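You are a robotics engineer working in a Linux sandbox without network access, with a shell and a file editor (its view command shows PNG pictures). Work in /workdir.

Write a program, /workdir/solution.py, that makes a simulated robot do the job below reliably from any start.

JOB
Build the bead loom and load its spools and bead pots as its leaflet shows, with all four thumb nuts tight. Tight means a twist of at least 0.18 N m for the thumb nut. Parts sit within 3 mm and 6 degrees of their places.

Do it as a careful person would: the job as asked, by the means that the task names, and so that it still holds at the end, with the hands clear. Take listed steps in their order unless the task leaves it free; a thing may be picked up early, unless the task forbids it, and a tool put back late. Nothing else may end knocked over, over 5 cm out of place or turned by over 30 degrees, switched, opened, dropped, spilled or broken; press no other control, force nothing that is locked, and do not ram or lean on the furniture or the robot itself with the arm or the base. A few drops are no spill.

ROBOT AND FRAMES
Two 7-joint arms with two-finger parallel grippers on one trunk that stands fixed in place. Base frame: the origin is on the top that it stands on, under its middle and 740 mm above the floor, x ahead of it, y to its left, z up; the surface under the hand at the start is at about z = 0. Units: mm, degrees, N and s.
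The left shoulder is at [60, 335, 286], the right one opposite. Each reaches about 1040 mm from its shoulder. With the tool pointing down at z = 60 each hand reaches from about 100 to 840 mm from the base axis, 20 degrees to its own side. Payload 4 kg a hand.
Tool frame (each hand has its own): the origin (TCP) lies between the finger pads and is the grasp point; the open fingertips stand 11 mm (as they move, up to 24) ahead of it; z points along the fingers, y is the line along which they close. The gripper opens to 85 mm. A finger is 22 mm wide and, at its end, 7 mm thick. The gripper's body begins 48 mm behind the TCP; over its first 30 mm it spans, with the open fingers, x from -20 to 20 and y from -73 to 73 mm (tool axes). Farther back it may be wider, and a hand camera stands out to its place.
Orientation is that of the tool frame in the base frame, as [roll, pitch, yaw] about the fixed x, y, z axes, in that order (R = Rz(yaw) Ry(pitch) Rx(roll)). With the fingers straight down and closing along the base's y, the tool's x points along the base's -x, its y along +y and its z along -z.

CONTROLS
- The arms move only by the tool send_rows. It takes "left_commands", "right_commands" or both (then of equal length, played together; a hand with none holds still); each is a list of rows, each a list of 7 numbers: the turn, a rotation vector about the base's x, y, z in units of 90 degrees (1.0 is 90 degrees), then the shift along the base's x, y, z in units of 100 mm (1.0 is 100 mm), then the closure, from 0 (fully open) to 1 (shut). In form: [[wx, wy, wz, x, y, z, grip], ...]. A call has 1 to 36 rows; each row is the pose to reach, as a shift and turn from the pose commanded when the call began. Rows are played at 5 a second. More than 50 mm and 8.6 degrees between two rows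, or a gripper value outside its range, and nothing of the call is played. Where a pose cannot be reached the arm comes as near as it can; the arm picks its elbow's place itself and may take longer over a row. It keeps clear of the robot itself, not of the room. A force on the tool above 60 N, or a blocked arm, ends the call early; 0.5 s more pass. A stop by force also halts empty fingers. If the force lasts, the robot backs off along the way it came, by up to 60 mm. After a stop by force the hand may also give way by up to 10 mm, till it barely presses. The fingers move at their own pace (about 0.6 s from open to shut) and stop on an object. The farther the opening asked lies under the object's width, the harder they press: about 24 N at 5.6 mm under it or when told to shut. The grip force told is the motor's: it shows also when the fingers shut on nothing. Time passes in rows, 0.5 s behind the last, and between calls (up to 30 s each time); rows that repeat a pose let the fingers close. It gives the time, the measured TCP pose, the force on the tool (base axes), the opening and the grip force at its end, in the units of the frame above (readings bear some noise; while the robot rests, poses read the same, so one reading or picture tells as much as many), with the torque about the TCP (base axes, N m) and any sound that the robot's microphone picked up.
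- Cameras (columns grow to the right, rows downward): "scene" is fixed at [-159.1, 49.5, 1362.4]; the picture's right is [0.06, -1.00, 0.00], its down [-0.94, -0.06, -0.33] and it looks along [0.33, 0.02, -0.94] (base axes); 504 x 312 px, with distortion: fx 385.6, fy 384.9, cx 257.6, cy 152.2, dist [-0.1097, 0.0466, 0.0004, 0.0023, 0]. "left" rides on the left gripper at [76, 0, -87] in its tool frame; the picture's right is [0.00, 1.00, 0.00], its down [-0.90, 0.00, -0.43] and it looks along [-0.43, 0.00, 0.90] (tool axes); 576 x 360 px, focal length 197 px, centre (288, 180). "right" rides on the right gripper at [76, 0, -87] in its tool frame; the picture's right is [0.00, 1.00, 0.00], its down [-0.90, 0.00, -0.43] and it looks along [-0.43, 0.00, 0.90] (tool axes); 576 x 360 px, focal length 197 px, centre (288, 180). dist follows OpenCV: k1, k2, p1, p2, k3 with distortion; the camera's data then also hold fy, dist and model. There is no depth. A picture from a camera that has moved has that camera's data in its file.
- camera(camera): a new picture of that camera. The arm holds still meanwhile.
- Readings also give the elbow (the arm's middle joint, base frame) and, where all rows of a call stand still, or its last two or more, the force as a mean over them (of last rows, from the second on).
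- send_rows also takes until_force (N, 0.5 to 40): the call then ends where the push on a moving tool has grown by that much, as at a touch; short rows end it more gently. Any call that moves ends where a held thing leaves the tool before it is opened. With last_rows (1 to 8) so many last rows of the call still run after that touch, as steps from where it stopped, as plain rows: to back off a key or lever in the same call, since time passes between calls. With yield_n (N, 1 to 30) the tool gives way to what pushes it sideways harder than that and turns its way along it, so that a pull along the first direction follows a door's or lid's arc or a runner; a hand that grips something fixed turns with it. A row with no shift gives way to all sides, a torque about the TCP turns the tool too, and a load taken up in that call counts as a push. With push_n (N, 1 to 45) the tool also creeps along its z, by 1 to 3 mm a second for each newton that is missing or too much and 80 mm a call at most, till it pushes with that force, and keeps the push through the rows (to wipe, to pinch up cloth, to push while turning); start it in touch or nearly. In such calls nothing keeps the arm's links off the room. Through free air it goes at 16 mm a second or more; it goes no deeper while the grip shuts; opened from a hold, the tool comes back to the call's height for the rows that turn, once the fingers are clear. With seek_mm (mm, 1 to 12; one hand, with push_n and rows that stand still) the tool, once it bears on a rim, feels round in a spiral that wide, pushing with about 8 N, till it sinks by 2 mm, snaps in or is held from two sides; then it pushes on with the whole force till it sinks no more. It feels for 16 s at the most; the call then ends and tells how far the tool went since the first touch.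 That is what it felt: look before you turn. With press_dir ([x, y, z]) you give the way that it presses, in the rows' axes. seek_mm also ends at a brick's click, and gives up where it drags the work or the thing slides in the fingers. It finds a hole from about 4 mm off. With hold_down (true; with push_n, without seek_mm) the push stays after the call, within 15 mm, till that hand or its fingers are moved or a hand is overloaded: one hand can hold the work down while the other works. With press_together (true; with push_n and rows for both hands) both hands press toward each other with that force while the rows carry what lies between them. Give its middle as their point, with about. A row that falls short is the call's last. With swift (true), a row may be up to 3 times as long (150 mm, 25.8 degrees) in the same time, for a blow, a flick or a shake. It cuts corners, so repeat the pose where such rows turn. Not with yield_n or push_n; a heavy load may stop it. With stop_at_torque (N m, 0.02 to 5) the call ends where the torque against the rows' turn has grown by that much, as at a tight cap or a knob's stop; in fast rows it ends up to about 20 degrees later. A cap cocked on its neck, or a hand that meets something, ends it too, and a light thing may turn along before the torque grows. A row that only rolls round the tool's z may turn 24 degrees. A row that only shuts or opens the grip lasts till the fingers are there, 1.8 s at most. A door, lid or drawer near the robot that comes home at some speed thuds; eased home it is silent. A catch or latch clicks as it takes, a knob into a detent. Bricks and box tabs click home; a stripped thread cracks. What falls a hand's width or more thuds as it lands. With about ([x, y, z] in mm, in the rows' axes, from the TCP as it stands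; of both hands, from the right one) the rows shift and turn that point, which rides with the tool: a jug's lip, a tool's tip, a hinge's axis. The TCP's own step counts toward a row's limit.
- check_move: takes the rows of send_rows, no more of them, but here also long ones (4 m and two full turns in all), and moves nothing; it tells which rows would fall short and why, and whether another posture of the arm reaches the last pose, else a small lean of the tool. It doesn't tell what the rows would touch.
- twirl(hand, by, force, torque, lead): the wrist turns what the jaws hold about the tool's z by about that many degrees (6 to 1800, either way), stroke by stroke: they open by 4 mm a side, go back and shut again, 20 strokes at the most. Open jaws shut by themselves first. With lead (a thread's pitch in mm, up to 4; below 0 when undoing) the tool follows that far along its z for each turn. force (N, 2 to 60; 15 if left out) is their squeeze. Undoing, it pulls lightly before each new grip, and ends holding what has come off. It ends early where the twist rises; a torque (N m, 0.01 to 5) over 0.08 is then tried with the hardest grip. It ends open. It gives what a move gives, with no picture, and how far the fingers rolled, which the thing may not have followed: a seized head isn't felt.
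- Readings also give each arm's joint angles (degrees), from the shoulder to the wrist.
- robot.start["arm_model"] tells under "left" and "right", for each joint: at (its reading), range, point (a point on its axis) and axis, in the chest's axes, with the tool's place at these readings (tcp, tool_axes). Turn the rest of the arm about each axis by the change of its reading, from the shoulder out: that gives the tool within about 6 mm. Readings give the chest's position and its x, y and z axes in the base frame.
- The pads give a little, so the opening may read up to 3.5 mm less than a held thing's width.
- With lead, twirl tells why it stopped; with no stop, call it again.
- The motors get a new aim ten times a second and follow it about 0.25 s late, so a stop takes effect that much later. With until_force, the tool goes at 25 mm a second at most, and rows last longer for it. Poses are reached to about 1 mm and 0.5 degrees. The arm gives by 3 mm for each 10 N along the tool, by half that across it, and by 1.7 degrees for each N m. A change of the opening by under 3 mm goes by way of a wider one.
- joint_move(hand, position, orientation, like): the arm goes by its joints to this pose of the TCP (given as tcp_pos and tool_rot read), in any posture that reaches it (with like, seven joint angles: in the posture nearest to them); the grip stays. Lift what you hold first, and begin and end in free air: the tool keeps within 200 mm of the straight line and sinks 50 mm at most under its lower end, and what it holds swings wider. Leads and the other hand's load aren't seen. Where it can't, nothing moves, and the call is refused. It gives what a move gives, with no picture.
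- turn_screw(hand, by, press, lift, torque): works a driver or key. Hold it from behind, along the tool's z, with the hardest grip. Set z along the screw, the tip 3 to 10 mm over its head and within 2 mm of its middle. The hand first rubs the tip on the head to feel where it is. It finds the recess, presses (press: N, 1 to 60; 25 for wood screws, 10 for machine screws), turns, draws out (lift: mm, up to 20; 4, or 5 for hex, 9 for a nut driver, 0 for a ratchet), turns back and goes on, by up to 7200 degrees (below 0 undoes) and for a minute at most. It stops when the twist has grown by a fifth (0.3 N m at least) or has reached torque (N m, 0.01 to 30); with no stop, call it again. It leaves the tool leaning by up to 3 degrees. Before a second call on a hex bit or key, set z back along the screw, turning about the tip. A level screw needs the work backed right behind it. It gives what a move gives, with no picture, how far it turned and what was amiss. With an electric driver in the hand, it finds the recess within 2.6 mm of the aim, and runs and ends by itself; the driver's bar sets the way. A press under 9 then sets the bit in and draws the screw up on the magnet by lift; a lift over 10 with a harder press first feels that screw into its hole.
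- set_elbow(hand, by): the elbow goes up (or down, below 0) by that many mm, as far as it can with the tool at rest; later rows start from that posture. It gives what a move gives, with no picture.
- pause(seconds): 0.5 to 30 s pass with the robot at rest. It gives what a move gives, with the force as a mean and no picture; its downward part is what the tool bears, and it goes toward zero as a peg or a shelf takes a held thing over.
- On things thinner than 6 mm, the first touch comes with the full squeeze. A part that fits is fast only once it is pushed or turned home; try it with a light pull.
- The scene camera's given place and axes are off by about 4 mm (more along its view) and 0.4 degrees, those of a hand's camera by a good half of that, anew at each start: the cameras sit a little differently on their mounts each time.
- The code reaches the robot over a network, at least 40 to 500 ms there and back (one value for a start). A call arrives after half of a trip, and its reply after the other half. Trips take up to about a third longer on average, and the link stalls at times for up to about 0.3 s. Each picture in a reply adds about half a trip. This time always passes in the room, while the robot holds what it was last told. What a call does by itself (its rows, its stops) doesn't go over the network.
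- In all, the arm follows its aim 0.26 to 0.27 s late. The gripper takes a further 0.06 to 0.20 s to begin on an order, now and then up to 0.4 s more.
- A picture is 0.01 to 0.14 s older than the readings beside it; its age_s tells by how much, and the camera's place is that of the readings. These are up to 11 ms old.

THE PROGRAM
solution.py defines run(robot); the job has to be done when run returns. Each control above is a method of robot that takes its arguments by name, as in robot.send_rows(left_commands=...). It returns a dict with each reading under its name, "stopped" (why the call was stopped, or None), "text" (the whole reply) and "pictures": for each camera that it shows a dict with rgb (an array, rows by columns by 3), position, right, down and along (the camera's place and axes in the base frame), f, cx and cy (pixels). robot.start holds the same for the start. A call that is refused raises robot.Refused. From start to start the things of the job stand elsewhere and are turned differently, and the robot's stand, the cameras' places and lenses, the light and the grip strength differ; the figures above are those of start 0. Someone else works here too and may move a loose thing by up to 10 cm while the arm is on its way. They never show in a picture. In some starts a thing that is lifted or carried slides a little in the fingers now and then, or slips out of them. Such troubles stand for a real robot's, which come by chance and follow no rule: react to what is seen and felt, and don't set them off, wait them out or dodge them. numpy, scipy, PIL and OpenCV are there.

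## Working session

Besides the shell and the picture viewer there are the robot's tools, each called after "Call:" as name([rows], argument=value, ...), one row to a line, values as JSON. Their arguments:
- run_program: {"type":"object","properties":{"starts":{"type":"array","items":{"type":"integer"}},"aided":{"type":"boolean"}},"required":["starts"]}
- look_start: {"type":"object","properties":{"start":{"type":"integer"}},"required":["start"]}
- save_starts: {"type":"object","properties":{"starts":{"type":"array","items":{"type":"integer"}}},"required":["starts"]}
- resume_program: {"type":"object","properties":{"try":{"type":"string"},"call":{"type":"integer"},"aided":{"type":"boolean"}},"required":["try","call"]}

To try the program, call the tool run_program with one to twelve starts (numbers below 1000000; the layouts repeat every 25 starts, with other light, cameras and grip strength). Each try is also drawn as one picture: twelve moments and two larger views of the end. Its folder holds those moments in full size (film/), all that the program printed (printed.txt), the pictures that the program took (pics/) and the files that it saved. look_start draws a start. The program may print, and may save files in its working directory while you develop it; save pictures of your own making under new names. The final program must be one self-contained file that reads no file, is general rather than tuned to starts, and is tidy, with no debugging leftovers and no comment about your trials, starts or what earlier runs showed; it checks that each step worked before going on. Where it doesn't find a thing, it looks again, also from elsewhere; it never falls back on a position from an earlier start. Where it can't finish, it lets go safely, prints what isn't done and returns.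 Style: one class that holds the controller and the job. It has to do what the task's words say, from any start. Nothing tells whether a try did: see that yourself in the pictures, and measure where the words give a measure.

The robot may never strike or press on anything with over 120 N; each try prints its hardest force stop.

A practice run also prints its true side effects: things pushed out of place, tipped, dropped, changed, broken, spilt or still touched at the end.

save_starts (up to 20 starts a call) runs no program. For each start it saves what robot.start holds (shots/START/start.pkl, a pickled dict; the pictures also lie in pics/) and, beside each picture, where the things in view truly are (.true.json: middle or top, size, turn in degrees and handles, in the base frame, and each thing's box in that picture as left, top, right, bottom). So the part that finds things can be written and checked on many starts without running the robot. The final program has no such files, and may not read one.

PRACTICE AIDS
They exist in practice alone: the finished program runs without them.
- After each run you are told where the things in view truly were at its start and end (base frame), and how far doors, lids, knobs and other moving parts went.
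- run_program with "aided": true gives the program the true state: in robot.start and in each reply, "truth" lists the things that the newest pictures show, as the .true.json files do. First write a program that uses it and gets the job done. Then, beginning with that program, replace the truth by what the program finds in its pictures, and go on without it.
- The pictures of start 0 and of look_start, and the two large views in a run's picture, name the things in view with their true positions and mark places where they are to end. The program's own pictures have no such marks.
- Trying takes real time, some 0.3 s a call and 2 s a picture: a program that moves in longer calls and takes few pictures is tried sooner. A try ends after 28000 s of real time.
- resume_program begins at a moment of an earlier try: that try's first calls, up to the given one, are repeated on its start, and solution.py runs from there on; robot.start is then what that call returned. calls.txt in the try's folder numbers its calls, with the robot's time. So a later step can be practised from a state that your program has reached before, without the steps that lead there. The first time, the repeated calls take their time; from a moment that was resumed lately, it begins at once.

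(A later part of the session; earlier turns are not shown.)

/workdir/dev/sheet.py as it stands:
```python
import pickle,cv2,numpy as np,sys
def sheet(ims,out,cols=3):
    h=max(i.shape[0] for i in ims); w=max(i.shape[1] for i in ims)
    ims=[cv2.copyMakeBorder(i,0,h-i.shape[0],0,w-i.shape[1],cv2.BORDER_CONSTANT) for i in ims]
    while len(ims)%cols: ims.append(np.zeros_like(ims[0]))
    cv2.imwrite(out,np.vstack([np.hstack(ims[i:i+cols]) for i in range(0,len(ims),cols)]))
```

```bash
cd /workdir && cat src/m_class.py src/n_search.py
```

```text
class LoomBuilder:
    """The controller and the job."""

    def __init__(self, robot):
        self.robot = robot
        self.reply = robot.start
        self.arms = {hand: self.describe_arm(hand) for hand in ('left', 'right')}
        self.stand = stand_balls(self.arms.values())
        self.corner = None          # the green mat's far left corner
        self.base = None            # the loom's base
        self.things = []            # all that has been found: the base, the rack and the parts
        self.leaflets = []
        self.clutter = np.zeros((0, 4))
        self.views = []             # the pictures of the first look round
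        self.failures = []          # the arms and tool poses with which something went wrong

    # ------------------------------------------------------------ readings and plain moves

    def describe_arm(self, hand):
        model = self.robot.start['arm_model'][hand]
        arm = SimpleNamespace(hand=hand, chest=np.array(self.reply['chest position'], float), mount=MOUNT,
                              calibrated=False, tint=np.array([4.75, -0.03, 0.18]), parked=False, closure=0.0, held=None,
                              **{key: np.array(model[key], float)
                                 for key in ('at', 'range', 'point', 'axis', 'tcp', 'tool_axes')})
        arm.axis /= norm(arm.axis)[:, None]
        arm.aim = self.tool(arm)
        return arm

    def other(self, arm):
        return self.arms['right' if arm.hand == 'left' else 'left']

    def tool(self, arm):
        m = pose(self.reply[arm.hand + '_tcp_pos'])
        m[:3, :3] = Rotation.from_euler('xyz', self.reply[arm.hand + '_tool_rot'], degrees=True).as_matrix()
        return m

    def joints(self, arm):
        return np.array(self.reply[arm.hand + '_joint angles'], float)

    def gap(self, arm):
        return float(np.clip(self.reply[arm.hand + '_finger_gap'], 0, 85))

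    def rows_to(self, arm, target, step):
        turn, shift = turn_between(arm.aim, target), target[:3, 3] - arm.aim[:3, 3]
        count = int(np.clip(np.ceil(max(norm(shift) / step, norm(turn) / 5)), 1, 34))
        return {arm.hand + '_commands': [[*map(float, min(i / count, 1) * np.r_[turn / 90, shift / 100]), arm.closure]
                                         for i in range(1, count + 2)]}

    def can_slide(self, arm, target):
        return 'fall short' not in self.robot.check_move(**self.rows_to(arm, target, 25))['text']

    def slide(self, arm, target, step=25.0, **guard):
        """Moves the tool on a straight line. Returns whether it got there."""
        self.reply = self.robot.send_rows(**self.rows_to(arm, target, step), **guard)
        reached = not self.reply['stopped'] and norm(self.tool(arm)[:3, 3] - target[:3, 3]) < 5
        arm.aim = target if reached else self.tool(arm)
        return reached

    def creep(self, arm, target, force=5):
        """Slides slowly, and stops at a touch."""
        return self.slide(arm, target, step=5, until_force=force)

    def settle(self, arm, target, tolerance=0.6):
        """Takes out what the joints' friction has left between the tool and its target."""
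        for _ in range(3):
            miss = target[:3, 3] - self.tool(arm)[:3, 3]
            if norm(miss * (1, 1, 0.7)) < tolerance:
                break
            if not self.creep(arm, pose(0.7 * miss) @ arm.aim):
                break
        arm.aim = pose(target[:3, 3] - arm.aim[:3, 3]) @ arm.aim

    def rise(self, arm):
        """Lifts the hand, and what it holds, straight up to where it can travel."""
        for _ in range(2):
            height = TRAVEL - lowest(self.tool(arm), corners(self.carried_boxes(arm)))
            if height < 10 or self.slide(arm, raised(arm.aim, height)):
                break

    def set_gap(self, arm, gap):
        arm.closure = float(np.clip(1 - gap / 85, 0, 1))
        self.reply = self.robot.send_rows(**{arm.hand + '_commands': [[0.0] * 6 + [arm.closure]] * 2})
        if self.reply['stopped']:
            arm.aim = self.tool(arm)

    # ------------------------------------------------------------ keeping clear

    def obstacles(self, but=None):
        """Balls for all that stands on the table, and for the leaflets."""
        return np.vstack([balls(cloud_of(t), 0.3) for t in self.things if t is not but]
                         + [balls(cloud_of(t), 3) for t in self.leaflets] + [self.clutter])

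    def wall_room(self, points):
        return (self.corner + WALLS - points[..., :2]).min(-1)

    def hand_room(self, tools, boxes, obstacles):
        """How far the hand stays from the walls, the stand and the obstacles at each tool pose."""
        outline = carry(tools, corners(boxes))
        room = self.wall_room(outline).min(1) - 3
        low, high = outline.min(1), outline.max(1)
        obstacles = np.vstack([obstacles, self.stand + (0, 0, 0, 4)])
        reach = obstacles[:, 3:] + 15
        obstacles = obstacles[((obstacles[:, :3] > low.min(0) - reach) & (obstacles[:, :3] < high.max(0) + reach)).all(1)]
        reach = obstacles[:, 3:] + 15
        for i in np.flatnonzero(room > 0):
            near = obstacles[((obstacles[:, :3] > low[i] - reach) & (obstacles[:, :3] < high[i] + reach)).all(1)]
            local = (near[:, :3] - tools[i, :3, 3]) @ tools[i, :3, :3]
            room[i] = (box_distance(boxes, local) - near[:, 3]).min(initial=min(room[i], 15))
        return room

    def arm_room(self, arm, joints, obstacles, other_joints):
        """How far the arm's links stay from everything else, for each row of joint angles."""
        links = arm_balls(arm, joints)
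        room = (self.wall_room(links) - links[..., 3]).min(1)
        room = np.minimum(room, (links[..., 2] - links[..., 3]).min(1) - 15)
        own = norm(self.stand[:, :2] - (arm.chest + arm.point[0])[:2]) < 1
        other = self.other(arm)
        other_hand = carry(forward(other, other_joints)[0][0], grid((-30, 50), [0], (-110, -50)).tolist() + [(0, 0, 0)])
        shunned = self.stand + np.outer(self.stand[:, 1] ** 2 > 100 ** 2, (0, 0, 0, 11))
        robot = np.vstack([shunned[~own], arm_balls(other, other_joints)[0], balls(other_hand, 65)])
        for group, which in ((robot, links), (self.stand[own], links[:, 12:])):
            gaps = norm(which[:, :, None, :3] - group[:, :3]) - which[:, :, None, 3] - group[:, 3]
            room = np.minimum(room, gaps.min((1, 2)) - 15)
        low = links[..., 2] - links[..., 3] < obstacles[:, 2].max() + 20
        if low.any():
            gaps = np.full(low.shape, np.inf)
            gaps[low] = KDTree(obstacles[:, :3]).query(links[low][:, :3], distance_upper_bound=90)[0] - links[low][:, 3]
            room = np.minimum(room, gaps.min(1) - 3)
        return room

    def carried_boxes(self, arm):
        """The hand as it is now, with what it holds."""
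        boxes = hand_boxes(self.gap(arm), self.gap(arm))
        if arm.held is None:
            return boxes
        cloud = carry(arm.held.grip, SHAPES[arm.held.kind].cloud)
        cloud[:, 1] = np.abs(cloud[:, 1])
        return np.vstack([boxes, [[(cloud[:, 0].min(), 0, cloud[:, 2].min()), cloud.max(0)]]])

    def way_is_clear(self, arm, a, b, obstacles):
        """Whether the arm can go straight from the joint angles a to b."""
        joints = np.linspace(a, b, int(np.abs(b - a).max() / 4) + 3)
        tools = forward(arm, joints)[0]
        path = tools[:, :3, 3]
        line = np.linspace(path[0], path[-1], 30)
        if norm(path[:, None] - line).min(1).max() > 170 or path[:, 2].min() < line[:, 2].min() - 35:
            return False
        boxes = self.carried_boxes(arm)
        room = np.minimum(self.hand_room(tools, boxes, obstacles),
                          self.arm_room(arm, joints, obstacles, self.joints(self.other(arm))))
        room = np.minimum(room, carry(tools, corners(boxes))[..., 2].min(1) - 90)
        progress = np.linspace(0, 1, len(room)) * np.abs(b - a).max()
        wanted = np.minimum(np.minimum(room[0] + progress / 4, room[-1] + progress[::-1] / 4), 12)
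        return bool((room >= wanted - 1).all())

    def find_way(self, arm, goal):
        """Joint angles to pass on the way to the goal's, the goal's included; None if there is no way."""
        obstacles, start = self.obstacles(arm.held), self.joints(arm)
        if self.way_is_clear(arm, start, goal, obstacles):
            return [goal]
        ends = forward(arm, [start, goal])[0]
        stops = [solve_joints(arm, raised(ends, height), near=[start, goal]) for height in (70, 160)]
        stops = [q for joints, reached in stops for q in joints[reached]]
        turn = (start[6] + goal[6]) / 2
        headings = [(heading, turn) for heading in span(*sorted((start[0], goal[0])), 50)]
        for heading, turn in {*headings, (start[0], start[6]), (goal[0], goal[6]), (0, turn), (45, turn), (-45, turn)}:
            stops += [np.array([heading, lean, 0, elbow, 0, wrist, turn]) for lean, elbow, wrist in HIGH_POSTURES]
        stops = np.array(stops)
        tools = forward(arm, stops)[0]
        roomy = np.minimum(self.hand_room(tools, self.carried_boxes(arm), obstacles),
                           self.arm_room(arm, stops, obstacles, self.joints(self.other(arm)))) > 3
        nodes = np.vstack([start, goal, stops[roomy]])
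        cost = 50 + np.abs(nodes[:, None] - nodes).max(2)
        cost[0, 1] = cost[1, 0] = np.inf
        cost[np.abs(nodes[:, None, 0] - nodes[:, 0]) > 110] = np.inf
        tried = set()
        for _ in range(80):
            before = dijkstra(cost, indices=1, return_predecessors=True)[1]
            if before[0] < 0:
                break
            way = [0]
            while way[-1] != 1:
                way.append(before[way[-1]])
            for i, j in zip(way, way[1:]):
                if (i, j) not in tried and not self.way_is_clear(arm, nodes[i], nodes[j], obstacles):
                    cost[i, j] = cost[j, i] = np.inf
                    break
                tried.add((i, j))
            else:
                return list(nodes[way[1:]])
        return None

    def travel(self, arm, joints, target=None):
        """Takes the arm through free air to these joint angles, and its tool to the target. Returns whether it got there."""
        way = self.find_way(arm, joints)
        if way is None:
            return False
        tools = list(forward(arm, way)[0])
        if target is not None:
            tools[-1] = target
        for stop, tool in zip(way, tools):
            try:
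                self.reply = self.robot.joint_move(
                    hand=arm.hand, position=tool[:3, 3].tolist(), like=stop.tolist(),
                    orientation=Rotation.from_matrix(tool[:3, :3]).as_euler('xyz', degrees=True).tolist())
            except self.robot.Refused:
                return False
            arm.parked = False
            if self.reply['stopped'] or norm(self.tool(arm)[:3, 3] - tool[:3, 3]) > 5:
                arm.aim = self.tool(arm)
                return False
            arm.aim = tool
        return True

    def parked_joints(self, arm):
        return np.array([*PARKED, np.clip(self.joints(arm)[6], -150, 150)], float)

    def park(self, arm):
        """Stands the arm up, out of the other's way."""
        if not arm.parked:
            arm.parked = self.travel(arm, self.parked_joints(arm))
        return arm.parked

    def go(self, arm, joints, target):
        return self.park(self.other(arm)) and self.travel(arm, joints, target)

    # ------------------------------------------------------------ looking

    def make_view(self, arm, picture):
        tool = self.tool(arm)
        axes = np.array([picture['right'], picture['down'], picture['along']]).T
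        tool[:3, :3] = Rotation.from_matrix(axes @ MOUNT[:3, :3].T).as_matrix()
        view = SimpleNamespace(arm=arm, tool=tool, gap=self.gap(arm), rgb=sharpened(picture['rgb']))
        self.aim_view(view)
        return view

    def aim_view(self, view):
        """Sets the view's camera pose from what is known of its mount."""
        view.camera = view.tool @ view.arm.mount
        screen = hand_screen(view.arm.mount, view.gap, 2 if view.arm.calibrated else 8)
        view.screen = screened(screen, view.camera, self.stand)

    def snap(self, arm):
        return self.make_view(arm, self.robot.camera(camera=arm.hand)['pictures'][arm.hand])

    def find_room(self):
        """Finds the mat, and with it the walls and the leaflets."""
        self.views = [self.make_view(arm, self.robot.start['pictures'][hand]) for hand, arm in self.arms.items()]
        self.corner = find_mat(self.views)
        for hand in ('left', 'right', 'left'):
            if self.corner is None:
                arm = self.arms[hand]
                self.slide(arm, raised(arm.aim, 60), until_force=8)
                self.views.append(self.snap(arm))
                self.corner = find_mat(self.views)
        if self.corner is not None:
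            self.leaflets = [t for leaflet in LEAFLETS for t in self.leaflet_places(leaflet, [-20], (-60, 60))]
        return self.corner is not None

    def leaflet_places(self, leaflet, xs, ys):
        return [thing('leaflet', pose((*self.corner + shift, 0)) @ leaflet) for shift in grid(xs, ys)]

    def table_cells(self, step, widen=0):
        """Points over the part of the table where the kit may lie."""
        x, y = self.corner
        cells = grid(span(x - 570, x + 90 + widen, step), span(y - 700 - 2 * widen, y + 15, step), [15])
        hidden = (norm(cells[:, None, :2] - self.stand[:, :2]) < self.stand[:, 3]).any(1)
        for leaflet in LEAFLETS:
            hidden |= (cells[:, 0] > x - 5) & (np.abs(cells[:, 1] - y - leaflet[1, 3]) < 220)
        return cells[~hidden]

    def look_over(self, cells, times, arms, known=(), most=14, height=195):
        """Takes pictures until each cell has been seen from so many places, the known views included."""
        low, high = cells.min(0) - 100, cells.max(0) + 100
        tools = np.array([pose((x, y, height), (0, 0, yaw)) @ pitch(tilt) @ DOWN
                          for x, y in grid(span(low[0], high[0], 85), span(low[1], high[1], 85))
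                          for yaw in (0, 90, 180, 270) for tilt in (0, -25)])
        obstacles = self.obstacles()
        tools = tools[self.hand_room(tools, hand_boxes(85, 85), obstacles) > 12]
        screen = hand_screen(MOUNT, 85, 6)
        blockers = np.vstack([self.stand[::2], obstacles[obstacles[:, 2] > 45][::25] + (0, 0, 0, 12)])

        def worth(camera):
            _, _, clear = sighted(SimpleNamespace(camera=camera, screen=screen), cells)
            rays, to_blockers = cells - camera[:3, 3], blockers[:, :3] - camera[:3, 3]
            length = norm(rays)
            ahead = rays / length[:, None] @ to_blockers.T
            blocked = (ahead < length[:, None] - 20) & (norm(to_blockers) ** 2 - ahead ** 2 < blockers[:, 3] ** 2)
            return (clear & ~blocked.any(1)) * np.clip((500 - length) / 130, 0, 1)

        options = []
        for arm in arms:
            joints, reached = solve_joints(arm, tools)
            reached &= np.abs(joints[:, 0]) < 110
            reached[reached] = self.arm_room(arm, joints[reached], obstacles, self.parked_joints(self.other(arm))) > 12
            options += [(arm, q, tool, worth(tool @ MOUNT)) for q, tool in zip(joints[reached], tools[reached])]
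        views = list(known)
        for _ in range(most):
            lacking = np.maximum(times - sum(worth(v.camera) for v in views), np.zeros(len(cells)))
            options = [o for o in options if all(norm((o[2] @ MOUNT - v.camera)[:3, 3]) > 70 for v in views)]
            gains = np.array([np.minimum(gain, lacking) @ lacking / times for _, _, _, gain in options])
            if gains.max(initial=0) < 0.004 * len(cells):
                break
            effort = [500 + np.abs(q - self.joints(arm)).max() + 300 * arm.parked for arm, q, _, _ in options]
            arm, q, tool, _ = options.pop(np.argmax(gains / effort))
            if self.go(arm, q, tool):
                if self.gap(arm) < 80 and arm.held is None:
                    self.set_gap(arm, 85)
                views.append(self.snap(arm))
        return views[len(known):]


    # ------------------------------------------------------------ finding the kit

    def lacking(self):
        return KIT + Counter(rack=1) - Counter(t.kind for t in self.things)

    def loose(self):
        return [t for t in self.things if t.kind in KIT and t.place is None and all(t is not a.held for a in self.arms.values())]

    def forget(self, item):
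        self.things = [t for t in self.things if t is not item]

    def cells_round(self, point, radius):
        cells = self.table_cells(min(radius / 3, 30), widen=60)
        return cells[norm(cells[:, :2] - point[:2]) < radius]

    def maps_of(self, views, cells):
        return TableMaps(views, cells.min(0) - 30, cells.max(0) + 30)

    def calibrate(self, items):
        """Finds from the first look round how the cameras sit on the hands."""
        fit_mounts(items, self.views, self.things)
        for arm in self.arms.values():
            own = [view for view in self.views if view.arm is arm]
            arm.calibrated = sum(len(best_views(item, own, 3)) for item in items if own) > 2
        for view in self.views:
            self.aim_view(view)

    def find_kit(self):
        """Looks over the table for the base, the leaflets and the parts. Returns whether the base is there."""
        arms, cells = list(self.arms.values()), self.table_cells(30)
        for height in (195, 240):
            self.views += self.look_over(cells, 3, arms, most=22, height=height)
            for arm in arms:
                arm.tint = mat_tint([view for view in self.views if view.arm is arm], self.corner, arm.tint)
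            maps = TableMaps(self.views, self.corner - MAT - 60, self.corner + 20)
            places = maps.likely_poses('base', SHAPES['base'].rests[0], 1)
            if places:
                self.base = thing('base', places[0][1])
                self.things = [self.base]
                self.calibrate(self.things)
                if judged(self.base, self.views, []).score > LIKELY:
                    break
        else:
            return False
        corner = find_mat(self.views)
        self.corner = self.corner if corner is None else corner
        self.find_leaflets()
        for arm in arms:
            own = [view for view in self.views if view.arm is arm]
            self.views += self.look_over(self.cells_round(middle_of(self.base), 150), 3, [arm], own, most=3)
        self.calibrate([self.base])
        maps = self.maps_of(self.views, cells)
        self.things += find_things(maps, self.lacking(), self.things)
        self.calibrate([t for t in self.things if standing(t)])
        spots = maps.odd_spots()
        spots = spots[spots[:, 1] < self.corner[1] + NEIGHBOUR]
        known = KDTree(np.vstack([cloud_of(t)[:, :2] for t in self.things]))
        self.clutter = balls(np.c_[spots, np.full(len(spots), 6)][known.query(spots)[0] > 10], 3)
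        self.look_closer(maps)
        return True

    def find_leaflets(self):
        self.leaflets, slack = [], np.array([12, 15, 1e-3, 1e-3, 1e-3, 1e-3])
        for leaflet in LEAFLETS:
            fits = [fit(t, best_views(t, self.views, 6), self.things, slack, (9, 6, 4, 2, 1.5))
                    for t in self.leaflet_places(leaflet, (-16, 0), span(-60, 60, 20))]
            best = max(fits, key=lambda t: t.support)
            self.leaflets += [thing('leaflet', pose((0, y, 0)) @ best.pose) for y in (-10, 10)]

    def look_closer(self, maps):
        """Looks from near by at the places in the maps that are most like the parts still lacking."""
        for kind in self.lacking():
            visited = []
            for item in proposals(maps, kind, all_rests(kind), self.things):
                if not self.lacking()[kind] or len(visited) == 4:
                    break
                if all(norm(middle_of(item) - place) > 50 for place in visited):
                    visited.append(middle_of(item))
                    self.search(self.cells_round(visited[-1], 40), times=4, height=160, trust=True)

    def search(self, cells, times=3, height=175, trust=False):
        """Looks over the cells anew: checks the things known to lie there, unless they are trusted, and finds lacking ones."""
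        views = self.look_over(cells, times, self.ready_arms(), most=len(cells) // 30 + 2 * times, height=height) if len(cells) else []
        if not views:
            return None
        maps, region = self.maps_of(views, cells), KDTree(cells[:, :2])
        if not trust:
            self.sight_base(views, search=False)
            for item in self.loose() + [t for t in self.things if t.kind == 'rack']:
                if region.query(middle_of(item)[:2])[0] < 25:
                    seen = settled(item, views, [t for t in self.things if t is not item])
                    if seen.score > LIKELY:
                        item.pose = seen.pose
                    else:
                        self.forget(item)
        self.things += find_things(maps, self.lacking(), self.things)
        return maps

    def find_again(self, kind, point):
        """Looks for a part that has gone: round the point, and then all over the table."""
        count = sum(t.kind == kind for t in self.things)
        for cells in (self.cells_round(point, 130), self.table_cells(30, widen=60)):
            maps = self.search(cells)
            if maps and sum(t.kind == kind for t in self.things) <= count:
                self.look_closer(maps)
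            if sum(t.kind == kind for t in self.things) > count:
                return True
        return False

    def move_base(self, where):
        for item in self.things:
            if item.place:
                item.pose = where @ inverse(self.base.pose) @ item.pose
        self.base.pose = where

    def sight_base(self, views, search=True):
        """Corrects the base's place from the views, or finds it anew if it isn't there. Returns whether it was."""
        others = [t for t in self.things if t is not self.base]
        seen = judged(self.base, views, others, reaches=(6, 4, 2, 1.5, 1.5))
        if seen.score > GLIMPSED and (search or seen.seen > 150):
            self.move_base(seen.pose)
            return True
        if search:
            cells = self.cells_round(middle_of(self.base), 250)
            views = self.look_over(cells, 2, self.ready_arms())
            places = self.maps_of(views, cells).likely_poses('base', SHAPES['base'].rests[0], 3)
            fits = [judged(thing('base', where @ spin(yaw)), views, []) for _, where in places for yaw in (0, 180)]
            best = max([judged(self.base, views, others)] + fits, key=lambda t: t.score)
            if best.score > GLIMPSED:
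                self.move_base(best.pose)
        return False

    def ready_arms(self):
        return [arm for arm in self.arms.values() if arm.calibrated]
```

```bash
cd /workdir && cat src/p_plan.py src/r_job.py; cat dev/load.py
```

```text
    # ------------------------------------------------------------ planning

    def site(self, item, poses, own=False):
        """The surroundings of a part that is to lie in one of these like poses; with own, it lies there now."""
        middle = middle_of(thing(item.kind, poses[0]))
        others = [t for t in self.things if t is not item] + self.leaflets
        discs = np.vstack([self.stand + (0, 0, 0, 3), self.clutter])
        return SimpleNamespace(kind=item.kind, poses=poses, obstacles=self.obstacles(item), known={},
                               ground=relief(middle, others, discs, self.corner + WALLS),
                               own=relief(middle, [item]) if own else None)

    def ways_down(self, site, grip, arms, stances=SQUARELY, sweep=0):
        """For each arm that can, the handiest way to come straight down on the part, or with it.
        With sweep, the hand must have room to roll back by that angle."""
        square = site.poses[np.isfinite(awkwardness(site.poses @ grip.tool))]
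        found = []
        for extra in {stance[0] for stance in stances}:
            skews = np.array([stance[1:] for stance in stances if stance[0] == extra], float)
            shifts = np.array([pose(grip.held, (lean, 0, turn)) @ pose(aside * Y - grip.held) for aside, lean, turn in skews])
            tools = (square[:, None] @ grip.tool @ shifts).reshape(-1, 4, 4)
            gap = min(grip.width + extra, 85)
            cost = awkwardness(tools) + np.resize(np.abs(skews) @ (1 / 4, 1 / 10, 1 / 10), len(tools))
            checks = [(site.ground, hand_points(grip.width, gap), roll) for roll in range(0, sweep + 1, 30)]
            kept = np.where(np.isfinite(cost), len(MARGINS), 0)
            for ground, points, roll in checks + [(site.own, hand_points(gap, gap), 0)] * (site.own is not None):
                kept[kept > 0] = np.minimum(kept[kept > 0], margins_kept(ground, tools[kept > 0] @ spin(-roll), points))
            cost += MARGIN_COSTS[kept] + max(17 - extra, 0) / 10
            found += [(cost[i], tools[i], gap) for i in np.flatnonzero(kept)]
        best = {}
        for cost, tool, gap in sorted(found, key=lambda option: option[0]):
            best.setdefault(tuple(np.round(tool[:3, :2].ravel() * 6)), (cost, tool, gap))
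        if not best:
            return {}
        cost, tools, gap = (np.repeat(column, 3, 0) for column in zip(*islice(best.values(), 30)))
        floor = lowest(tools, hand_points(grip.width, grip.width)[::3])
        tops = raised(tools, TRAVEL - np.minimum(floor, lowest(site.poses[0], SHAPES[site.kind].cloud)))
        swivel, ways = np.resize([0, -30, 30], len(tools)), {}
        for arm in arms:
            low, reached = solve_joints(arm, tools, swivel)
            rolled = low[:, 6] - sweep * np.sign(arm.axis[6] @ arm.tool_axes[2])
            good = np.flatnonzero(reached & (np.abs(rolled) < arm.range[6, 1] - 10))
            if len(good):
                high, reached = solve_joints(arm, tops[good], near=low[good])
                room = reached * np.minimum(*(self.arm_room(arm, joints, site.obstacles, self.parked_joints(self.other(arm)))
                                              for joints in (low[good], high)))
                total = (cost[good] + np.abs(swivel[good]) / 25 + np.maximum(15 - room, 0) ** 2 / 40 + 0.4 * arm.parked
                         + np.abs(high - self.joints(arm)).max(1) / 300 + self.misgivings(arm, tools[good]))
                k = np.argmin(np.where(room > 0, total, np.inf))
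                if room[k] > 0:
                    i = good[k]
                    ways[arm.hand] = SimpleNamespace(arm=arm, cost=total[k], tool=tools[i], top=tops[i], joints=high[k],
                                                     gap=gap[i], floor=floor[i])
        return ways

    def misgivings(self, arm, tools):
        """A cost for tool poses like those with which something went wrong before."""
        return sum(5 * ((norm(tools[:, :3, 3] - tool[:3, 3]) < 25) & (norm(turn_between(tool, tools)) < 40))
                   for failed, tool in self.failures if failed is arm)

    def seat_target(self, place):
        poses = variants(place.kind, self.base.pose @ raised(place.seat, THREAD * (place.kind == 'nut')))
        return SimpleNamespace(kind=place.kind, place=place, poses=poses[np.abs(poses[:, 2, 1]) < 0.01], cost=0)

    def table_targets(self, item):
        """Free places on the table to set a part down, in each way that it can lie, to take it anew."""
        model, targets = SHAPES[item.kind], []
        cells = self.table_cells(20)
        cells = cells[(np.abs(cells[:, :2] - self.corner + (220, 330)) < (180, 270)).all(1)]
        obstacles = np.vstack([self.obstacles(item), self.stand])
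        room = KDTree(obstacles[obstacles[:, 2] < 100, :2]).query(cells[:, :2])[0]
        room = np.minimum(room, norm(cells[:, None, :2] - self.stand[:, :2]).min(1) - 110) - model.radius
        for _ in range(3):
            spot = cells[room.argmax()] * (1, 1, 0)
            if room.max() < 8:
                break
            room[norm(cells - spot) < 100] = 0
            for rest, drop in product(model.rests, (0, 3)):
                turn = min(tilt_from(model.rests[0], rest @ flip) for flip in model.flips)
                alike = model.flips + [flip @ spin(180) for flip in model.flips if model.round and abs(rest[2, 2]) < 0.99]
                poses = np.array([pose(spot + drop * Z, (0, 0, yaw)) @ rest @ flip for yaw in range(0, 360, 15) for flip in alike])
                targets.append(SimpleNamespace(kind=item.kind, place=None, poses=poses,
                                               cost=8 * (1 + item.moves) + 2 * (turn / 40) ** 2 + 2 * drop))
        return targets

    def cheapest(self, pairs, best=None):
        """The cheapest plan to take an item to a target, of these pairs; or the given one if none is better."""
        options, sites = [], {}
        for item, target in pairs:
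            grips, lying = grips_of(item.kind), variants(item.kind, item.pose)
            tools = np.array([grip.tool for grip in grips])
            least = target.cost + sum(awkwardness(poses[:, None] @ tools).min(0) for poses in (lying, target.poses))
            options += [(grip.cost + bound, item, lying, target, grip) for grip, bound in zip(grips, least)
                        if bound < np.inf and (grip.exact or not target.place)]

        def ways(owner, item, poses, grip, stances):
            if id(owner) not in sites:
                sites[id(owner)] = self.site(item, poses, own=owner is item)
            site, key = sites[id(owner)], (id(grip), id(stances))
            if key not in site.known:
                site.known[key] = self.ways_down(site, grip, self.ready_arms(), stances)
            return site.known[key]

        for bound, item, lying, target, grip in sorted(options, key=lambda option: option[0]):
            if best and bound > 0.85 * best.cost - 0.7:
                break
            for hand, take in ways(item, item, lying, grip, SQUARELY if target.place else ASKEW).items():
                if best is None or grip.cost + target.cost + take.cost < best.cost:
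                    put = ways(target, item, target.poses, grip, SQUARELY).get(hand)
                    cost = grip.cost + target.cost + take.cost + put.cost if put else np.inf
                    if cost < (best.cost if best else np.inf):
                        best = SimpleNamespace(cost=cost, item=item, grip=grip, take=take, put=put, target=target)
        return best

    def in_the_way(self, target):
        """The loose parts that lie where the target's part has to come down."""
        cloud = carry(target.poses[0], SHAPES[target.kind].cloud)
        footprint, found = KDTree(cloud[:, :2]), []
        for item in self.loose():
            points = cloud_of(item)
            if footprint.query(points[points[:, 2] > cloud[:, 2].min(), :2])[0].min(initial=np.inf) < 3:
                found.append(item)
        return found

    def plan(self, places):
        """How to go on filling the places: straight away, by way of the table, or by first moving a part aside."""
        targets = [self.seat_target(place) for place in places]
        blockers = [self.in_the_way(target) for target in targets]
        items = [item for item in self.loose() if any(item.kind == target.kind for target in targets)]
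        best = self.cheapest([(item, target) for item in items for target, parts in zip(targets, blockers)
                              if item.kind == target.kind and all(part is item for part in parts)])
        if best is None or best.cost > 11:
            best = self.cheapest([(item, target) for item in items for target in self.table_targets(item)], best)
        if best is None and items:
            wanted = np.array([middle_of(item) for item in items] + [target.poses[0][:3, 3] for target in targets])
            near = [t for t in self.loose() if t.moves == 0 and norm(wanted - middle_of(t)).min() < 60 + SHAPES[t.kind].radius]
            best = self.cheapest([(item, target) for item in near for target in self.table_targets(item)])
        return best

    # ------------------------------------------------------------ handling parts

    def come_over(self, way):
        """Takes the hand over the way's tool pose. Returns whether it can go down from there."""
        arm = way.arm
        if self.go(arm, way.joints, way.top) and self.can_slide(arm, way.tool):
            return True
        self.failures.append((arm, way.tool))
        return False

    def back_out(self, way, item):
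        """Leaves a part that couldn't be taken, and looks at its surroundings anew."""
        self.failures.append((way.arm, way.tool))
        self.rise(way.arm)
        self.search(self.cells_round(middle_of(item), 110))

    def pick_up(self, item, grip, way):
        """Takes hold of a loose part and lifts it. Returns whether the hand has it."""
        arm = way.arm
        if not self.come_over(way):
            return False
        self.set_gap(arm, way.gap)
        if not self.creep(arm, raised(way.tool, max(70 - way.floor, 45))):
            self.back_out(way, item)
            return False
        seen = judged(item, [self.snap(arm)], self.things)
        held_point = carry(inverse(item.pose) @ way.tool, [grip.held])
        strayed = norm(carry(seen.pose, held_point) - carry(item.pose, held_point))[0]
        if (seen.score < GLIMPSED or strayed > 2) and item.misses < 1:
            item.misses += 1
            self.rise(arm)
            self.search(self.cells_round(middle_of(item), 130 if seen.score < GLIMPSED else 50))
            return False
        item.misses = 0
        if not self.creep(arm, raised(way.tool, 4)):
            self.back_out(way, item)
            return False
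        self.settle(arm, raised(way.tool, 4), 0.9)
        self.creep(arm, way.tool)
        self.set_gap(arm, 0)
        if not -4 < self.gap(arm) - grip.width < 2:
            self.set_gap(arm, way.gap)
            self.back_out(way, item)
            return False
        miss = carry(inverse(self.tool(arm)) @ way.tool, [grip.held])[0] - grip.held
        item.grip, item.width = pose(miss * (1, 0, 1)) @ inverse(grip.tool), self.gap(arm)
        arm.held = item
        if not self.creep(arm, raised(arm.aim, 20), force=15) and self.gap(arm) > 2:
            arm.held = None
            self.set_gap(arm, way.gap)
            self.back_out(way, item)
            return False
        self.rise(arm)
        return self.still_holds(arm)

    def still_holds(self, arm):
        """Whether the hand still has its part. One that has slipped out is looked for."""
        if arm.held and self.gap(arm) < 2:
            item, point = arm.held, self.tool(arm)[:3, 3]
            arm.held = None
            self.forget(item)
            self.rise(arm)
            self.find_again(item.kind, point)
        return arm.held is not None

    def sight_held(self, arm, view, spread=PINCHED):
        """Corrects how the part sits in the fingers, if the view shows that it has slid."""
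        item, axes = arm.held, view.tool[:3, :3]
        still = fit(thing(item.kind, view.tool @ item.grip), [view], (), FIXED, (2, 1.5), axes)
        slid = max((fit(thing(item.kind, view.tool @ pose(shift) @ item.grip), [view], (), spread, (5, 3, 2, 1.5), axes)
                    for shift in ((0, 0, 0), (0, 0, 4), (3, 0, 0), (-3, 0, 0))), key=lambda t: t.support)
        if slid.support > still.support + 0.1:
            item.grip = inverse(view.tool) @ slid.pose
        item.pose = view.tool @ item.grip

    def insert(self, arm, place, seat):
        """Lowers the held part into its seat on the base, by sight and by touch. Returns whether it went in."""
        item = arm.held

        def tool_at(height):
            return raised(self.base.pose @ seat @ inverse(item.grip), height)

        def height():
            return self.tool(arm)[2, 3] - tool_at(0)[2, 3]

        for attempt in range(4):
            if not self.creep(arm, tool_at(place.depth + 9)):
                self.slide(arm, raised(arm.aim, 9))
            if not self.still_holds(arm):
                return False
            view = self.snap(arm)
            self.sight_held(arm, view)
            self.sight_base([view], search=False)
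            if self.creep(arm, tool_at(place.depth + 3)):
                self.settle(arm, tool_at(place.depth + 3))
                self.creep(arm, tool_at(-3), force=6)
            if attempt and height() > place.depth - 3 and self.gap(arm) > 2:
                self.reply = self.robot.send_rows(**self.rows_to(arm, arm.aim, 5), push_n=8, seek_mm=5, press_dir=[0, 0, -1])
                arm.aim = self.tool(arm)
            if 2.5 < height() < place.depth - 3 and self.gap(arm) > 2:
                self.creep(arm, raised(arm.aim, -2 - height()), force=10)
            if height() < min(place.depth, 12) - 3 and self.gap(arm) > 2:
                return True
            self.slide(arm, raised(arm.aim, place.depth + 6 - height()))
        return False

    def let_go(self, way):
        """Opens the hand and draws it up. Returns a view of what it has left."""
        arm = way.arm
        arm.held.pose, arm.held = self.tool(arm) @ arm.held.grip, None
        self.set_gap(arm, way.gap)
        self.creep(arm, raised(arm.aim, 45), force=10)
        view = self.snap(arm)
        self.rise(arm)
        return view

    def seat_part(self, arm, grip, place):
        """Puts the held part in its place. The hand still holds it if that couldn't be done."""
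        item = arm.held
        for _ in range(4):
            way = self.ways_down(self.site(item, self.seat_target(place).poses), grip, [arm]).get(arm.hand)
            if way is None:
                return
            seat, before = inverse(self.base.pose) @ way.tool @ inverse(grip.tool), self.base.pose
            arrived = self.come_over(way)
            if not self.still_holds(arm) or abs(self.gap(arm) - item.width) > 3:
                return
            if arrived:
                item.pose = self.tool(arm) @ item.grip
                if self.sight_base([self.snap(arm)]) and norm(carry(self.base.pose - before, seat[None, :3, 3]))[0] < 8:
                    break
        else:
            return
        if not self.still_holds(arm) or not self.insert(arm, place, self.on_pin(place, seat)):
            self.failures.append((arm, way.tool))
            self.rise(arm)
            return
        view = self.let_go(way)
        item.pose = self.base.pose @ seat
        self.sight_base([view], search=False)
        item.pose = self.base.pose @ seat
        seen = judged(item, [view], self.things)
        if seen.score > GLIMPSED and self.sits_in(seen, place):
            item.pose, item.place = seen.pose, place
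        else:
            self.search(self.cells_round(middle_of(item), 70))

    def on_pin(self, place, seat):
        """A spool's seat, moved to where its pin was seen to stand."""
        for pin in self.things:
            if pin.kind == 'pin' and pin.place and norm((pin.place.seat - place.seat)[:2, 3]) < 1:
                return pose(0.7 * (inverse(self.base.pose) @ pin.pose - place.seat)[:3, 3] * (1, 1, 0)) @ seat
        return seat

    def sits_in(self, item, place):
        """Whether a part is in this place; a nut may still have to be run down."""
        poses = variants(place.kind, self.base.pose @ place.seat)
        miss = (carry(item.pose, [SHAPES[item.kind].middle]) - carry(poses[0], [SHAPES[item.kind].middle]))[0]
        if item.kind == 'nut' and not item.tight:
            miss[2] -= np.clip(miss[2], 0, THREAD)
        if SHAPES[item.kind].round:
            turn = np.degrees(np.arccos(np.clip(poses[:, :3, 2] @ item.pose[:3, 2], -1, 1)))
        else:
            turn = norm(turn_between(poses, item.pose))
        return item.kind == place.kind and norm(miss) < 2.5 and turn.min() < 5.5

    def set_down(self, arm, grip, target=None):
        """Sets the held part down on the table: at the target, or else at any free place."""
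        item = arm.held
        item.moves += 1
        for target in [target] * bool(target) + sorted(self.table_targets(item), key=lambda t: t.cost):
            way = self.ways_down(self.site(item, target.poses), grip, [arm]).get(arm.hand)
            arrived = way and self.come_over(way)
            if not self.still_holds(arm):
                return
            if arrived:
                self.creep(arm, raised(way.tool, 4), force=3)
                if not self.reply['stopped']:
                    self.creep(arm, raised(way.tool, -1), force=3)
                if self.still_holds(arm):
                    self.let_go(way)
                    self.search(self.cells_round(middle_of(item), 50))
                return

    def carry_out(self, plan):
        arm = plan.take.arm
        if self.pick_up(plan.item, plan.grip, plan.take):
            if plan.target.place:
                self.seat_part(arm, plan.grip, plan.target.place)
            if self.still_holds(arm):
                self.set_down(arm, plan.grip, None if plan.target.place else plan.target)

    def tighten(self, nut):
        """Runs a nut down its stud until the twist is felt, twice over."""
        grip = SimpleNamespace(tool=pose((0, 0, 31.2)) @ DOWN, held=np.zeros(3), width=25.7)
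        stops = 0
        for _ in range(8):
            site = self.site(nut, self.seat_target(nut.place).poses)
            ways = self.ways_down(site, grip, self.ready_arms(), [(15, 0, 0, 0)], sweep=150)
            if not ways:
                return
            way = min(ways.values(), key=lambda w: w.cost)
            arm, before = way.arm, self.base.pose
            if not self.come_over(way):
                continue
            self.set_gap(arm, way.gap)
            if not self.sight_base([self.snap(arm)]) or norm(carry(self.base.pose - before, nut.place.seat[None, :3, 3]))[0] > 8:
                continue
            down = self.base.pose @ inverse(before) @ raised(way.tool, -min(nut.turned / 360, THREAD - 0.6))
            if self.creep(arm, raised(down, 2)):
                self.settle(arm, down)
                for _ in range(2):
                    self.reply = self.robot.twirl(hand=arm.hand, by=float(np.clip(2400 - nut.turned, 360, 1260)),
                                                  force=15, torque=TWIST, lead=float(nut.turned < 360 * (THREAD - 1)))
                    nut.turned += self.reply['fingers rolled']
                    if 'twist' not in (self.reply['stopped'] or ''):
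                        break
                    stops += 1
                arm.aim = self.tool(arm)
                self.set_gap(arm, way.gap)
            self.creep(arm, raised(arm.aim, 20), force=10)
            self.rise(arm)
            nut.pose = self.base.pose @ raised(nut.place.seat, max(THREAD - nut.turned / 360, 0))
            if stops > 1:
                nut.tight = True
                return

    # ------------------------------------------------------------ the job

    def open_places(self, step):
        """The step's places that are still empty. A part that is found sitting in one counts as put there."""
        for place in step:
            for item in self.loose():
                if all(t.place is not place for t in self.things) and self.sits_in(item, place):
                    item.place = place
        return [place for place in step if all(t.place is not place for t in self.things)]

    def slack_nuts(self):
        return [t for t in self.things if t.kind == 'nut' and t.place and not t.tight]

    def do_step(self, step):
        """Fills the places of one of the leaflet's steps. Returns whether all are filled."""
        for _ in range(6 + 4 * len(step)):
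            places = self.open_places(step)
            for nut in self.slack_nuts():
                self.tighten(nut)
            if not places or any(arm.held for arm in self.arms.values()):
                break
            plan = self.plan(places)
            if plan:
                self.carry_out(plan)
            elif not self.find_again(places[0].kind, middle_of(self.base)):
                break
        return not self.open_places(step) and not self.slack_nuts()

    def build(self):
        """Does the job as far as it can be done, and returns what is left."""
        if not self.find_room() or not self.find_kit():
            return ["the loom's base wasn't found"]
        all(self.do_step(step) for step in STEPS)
        return ([f'a {place.kind} is not in its place' for step in STEPS for place in self.open_places(step)]
                + ['a thumb nut is not tight' for _ in self.slack_nuts()])

    def finish(self):
        """Lets go of anything still held, close above whatever is under it, and stands the arms up."""
        for arm in self.arms.values():
            if arm.held:
                self.creep(arm, raised(arm.aim, 1 - lowest(self.tool(arm), corners(self.carried_boxes(arm)))), force=3)
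                self.set_gap(arm, arm.held.width + 12)
                arm.held = None
            if self.corner is not None:
                self.rise(arm)
                self.park(arm)
import pickle,glob,time,json,sys
sys.path.insert(0,'/workdir/dev')
from sheet import sheet
exec(''.join(open(f).read() for f in sorted(glob.glob('/workdir/src/[a-y]_*.py'))))
np.set_printoptions(precision=2,suppress=True,linewidth=170)
KIND={'loom base':'base','loom cheek':'cheek','warp roller':'roller','comb bar':'comb','spool pin':'pin','blue thread spool':'blue spool','yellow thread spool':'yellow spool','red bead pot':'red pot','white bead pot':'white pot','teal bead pot':'teal pot','thumb nut':'nut','peg strip':'rack'}
def load(s):
    d=pickle.load(open(f'/workdir/data/{s}.pkl','rb'))
    b=LoomBuilder(SimpleNamespace(start=d['start'])); b.find_room(); b.start_views=b.views; b.views=[]
    for l in d['log']:
        b.reply=l['last']; v=b.make_view(b.arms[l['hand']],l['pic']); v.raw=l['pic']['rgb']; b.views.append(v)
    b.truth=[t for t in d['things'] if t['name'] in KIND]
    return b
def true_pose(t):
    k=KIND[t['name']]; m=pose(t['centre'],(0,0,t['yaw']))
    if k=='roller': return m@pose(turn=(90,0,0))
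    m[2,3]=max(t['foot_top_z'][0],0); return m
def show(im,g=0.75): return (255*(np.clip(im,0,255)/255.)**g).astype('u1')[...,::-1].copy()
def crop(item,v,size=240,others=(),reach=1.5,pad=10,dots=True,g=0.75):
    px,_=project(v.camera,carry(item.pose,SHAPES[item.kind].cloud)); c=(px.max(0)+px.min(0))/2; s=size/((px.max(0)-px.min(0)).max()+pad)
    A=np.array([[s,0,size/2-s*c[0]],[0,s,size/2-s*c[1]]]); rgb=v.rgb if hasattr(v,'rgb') else np.exp(v.light+getattr(v,'balance',0))-10
    im=show(cv2.warpAffine(rgb.astype('f4'),A,(size,size),flags=cv2.INTER_CUBIC),g)
    m=match_edges(item,v,others,reach)
    if m and dots:
        for u,w,o in zip(project(v.camera,m.points)[0],m.strength,m.offset): cv2.circle(im,tuple(np.round(A@[*u,1]).astype(int)),1,(0,255,0) if w>0.3 and abs(o)<0.6 else (0,0,255),-1)
    return im
def mount_err(arm):
    e=inverse(MOUNT)@arm.mount; return np.r_[e[:3,3],turn_between(np.eye(4),e)]
def pose_err(a,b):
    return np.r_[middle_of(a)-middle_of(b),turn_between(b.pose,a.pose)]
def ready(s):
    b=load(s); F=pickle.load(open(f'/workdir/data/found{s}.pkl','rb'))
    for h,a in b.arms.items():
        a.mount=F['mounts'][h]; a.calibrated=True
        a.tint=mat_tint([v for v in b.views+b.start_views if v.arm is a],b.corner,a.tint)
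    for v in b.views: b.aim_view(v)
    b.things=F['things']; b.odd=F['odd']; b.base=b.things[0]
    for t in b.things: t.moves=0; t.place=None; t.misses=0
    return b
```

Call:
run_program(starts=[5,6], aided=true)

```text
start 5: the program ran to its end; ended at 1861 s after 689 calls; force stops 0; side effects: pressed on wallx+ with the arm or base; picture: runs/020_start5/film.png
truly, at the start (base frame, mm): loom base middle [341.0, 316.0, 47.0], turned -97.0 degrees; loom cheek middle [240.0, 552.0, 26.0], turned -40.0 degrees; loom cheek middle [130.0, 138.0, 26.0], turned 127.0 degrees; loom cheek middle [223.0, 67.0, 26.0], turned -44.0 degrees; warp roller middle [356.0, 507.0, 12.0], turned -80.0 degrees; comb bar middle [365.0, 560.0, 10.0], turned -90.0 degrees; spool pin middle [476.0, 594.0, 31.0], turned 67.0 degrees; warp roller middle [396.0, 97.0, 12.0], turned -102.0 degrees; comb bar middle [255.0, -6.0, 10.0], turned -95.0 degrees; spool pin middle [465.0, 428.0, 31.0], turned -14.0 degrees; blue thread spool middle [463.0, 177.0, 18.0], turned -53.0 degrees; yellow thread spool middle [460.0, 470.0, 18.0], turned -89.0 degrees; red bead pot middle [467.0, 251.0, 16.0], turned -79.0 degrees; white bead pot middle [159.0, 434.0, 16.0], turned 15.0 degrees; teal bead pot middle [463.0, 308.0, 16.0], turned 107.0 degrees; thumb nut middle [168.0, 291.0, 8.0], turned 8.0 degrees
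truly, at the end (base frame, mm): loom base middle [334.0, 358.0, 47.0], turned -95.0 degrees; loom cheek middle [369.0, 459.0, 44.0], turned 85.0 degrees; loom cheek middle [350.0, 254.0, 44.0], turned -95.0 degrees; loom cheek middle [271.0, 261.0, 44.0], turned -95.0 degrees; loom cheek middle [290.0, 466.0, 44.0], turned 85.0 degrees; warp roller middle [331.0, 481.0, 44.0], turned -95.0 degrees; comb bar middle [327.0, 438.0, 79.0], turned -95.0 degrees; spool pin middle [476.0, 594.0, 31.0], turned 67.0 degrees; warp roller middle [308.0, 237.0, 44.0], turned -95.0 degrees; comb bar middle [312.0, 282.0, 79.0], turned -95.0 degrees; spool pin middle [465.0, 428.0, 31.0], turned -14.0 degrees; blue thread spool middle [463.0, 177.0, 18.0], turned -53.0 degrees; yellow thread spool middle [460.0, 470.0, 18.0], turned -89.0 degrees; red bead pot middle [467.0, 251.0, 16.0], turned -79.0 degrees; white bead pot middle [159.0, 434.0, 16.0], turned 15.0 degrees; teal bead pot middle [463.0, 308.0, 16.0], turned 107.0 degrees
LEFT ['a red pot is not in its place', 'a white pot is not in its place', 'a teal pot is not in its place', 'a pin is not in its place', 'a pin is not in its place', 'a blue spool is not in its place', 'a yellow spool is not in its place', 'a thumb nut is not tight']
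cpu 78 {'HELD': 5, 'SEEK': 1, 'TRAVEL FAILED': 1}

start 6: the program ran to its end; ended at 1782 s after 601 calls; force stops 0; side effects: none; picture: runs/020_start6/film.png
truly, at the start (base frame, mm): loom base middle [343.0, 404.0, 47.0], turned -89.0 degrees; loom cheek middle [306.0, 671.0, 26.0], turned 107.0 degrees; loom cheek middle [226.0, 211.0, 26.0], turned 110.0 degrees; loom cheek middle [308.0, 193.0, 26.0], turned -12.0 degrees; warp roller middle [302.0, 597.0, 12.0], turned -84.0 degrees; comb bar middle [189.0, 661.0, 10.0], turned 94.0 degrees; spool pin middle [524.0, 672.0, 31.0], turned 25.0 degrees; warp roller middle [132.0, 91.0, 12.0], turned 63.0 degrees; comb bar middle [341.0, 130.0, 10.0], turned -81.0 degrees; spool pin middle [454.0, 68.0, 31.0], turned 84.0 degrees; blue thread spool middle [454.0, 214.0, 18.0], turned 51.0 degrees; yellow thread spool middle [483.0, 575.0, 18.0], turned -67.0 degrees; red bead pot middle [465.0, 349.0, 16.0], turned -116.0 degrees; white bead pot middle [390.0, 206.0, 16.0], turned -99.0 degrees; teal bead pot middle [452.0, 459.0, 16.0], turned -79.0 degrees; thumb nut middle [171.0, 352.0, 8.0], turned 80.0 degrees
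truly, at the end (base frame, mm): loom base middle [344.0, 398.0, 47.0], turned -90.0 degrees; loom cheek middle [290.0, 500.0, 44.0], turned 90.0 degrees; loom cheek middle [370.0, 501.0, 44.0], turned 90.0 degrees; loom cheek middle [291.0, 295.0, 44.0], turned -90.0 degrees; loom cheek middle [371.0, 295.0, 44.0], turned -90.0 degrees; warp roller middle [330.0, 275.0, 44.0], turned -90.0 degrees; comb bar middle [331.0, 319.0, 79.0], turned 90.0 degrees; spool pin middle [524.0, 672.0, 31.0], turned 25.0 degrees; warp roller middle [331.0, 519.0, 44.0], turned 90.0 degrees; comb bar middle [330.0, 476.0, 79.0], turned -89.0 degrees; spool pin middle [454.0, 68.0, 31.0], turned 84.0 degrees; blue thread spool middle [454.0, 214.0, 18.0], turned 51.0 degrees; yellow thread spool middle [483.0, 575.0, 18.0], turned -67.0 degrees; red bead pot middle [465.0, 349.0, 16.0], turned -116.0 degrees; white bead pot middle [390.0, 206.0, 16.0], turned -99.0 degrees; teal bead pot middle [452.0, 459.0, 16.0], turned -79.0 degrees
LEFT ['a nut is not in its place', 'a red pot is not in its place', 'a white pot is not in its place', 'a teal pot is not in its place', 'a pin is not in its place', 'a pin is not in its place', 'a blue spool is not in its place', 'a yellow spool is not in its place']
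cpu 136 {'HELD': 8, 'INSERT FAILED': 1, 'SEARCH': 8, 'PICK FAILED': 2, 'left the tool': 1}
```

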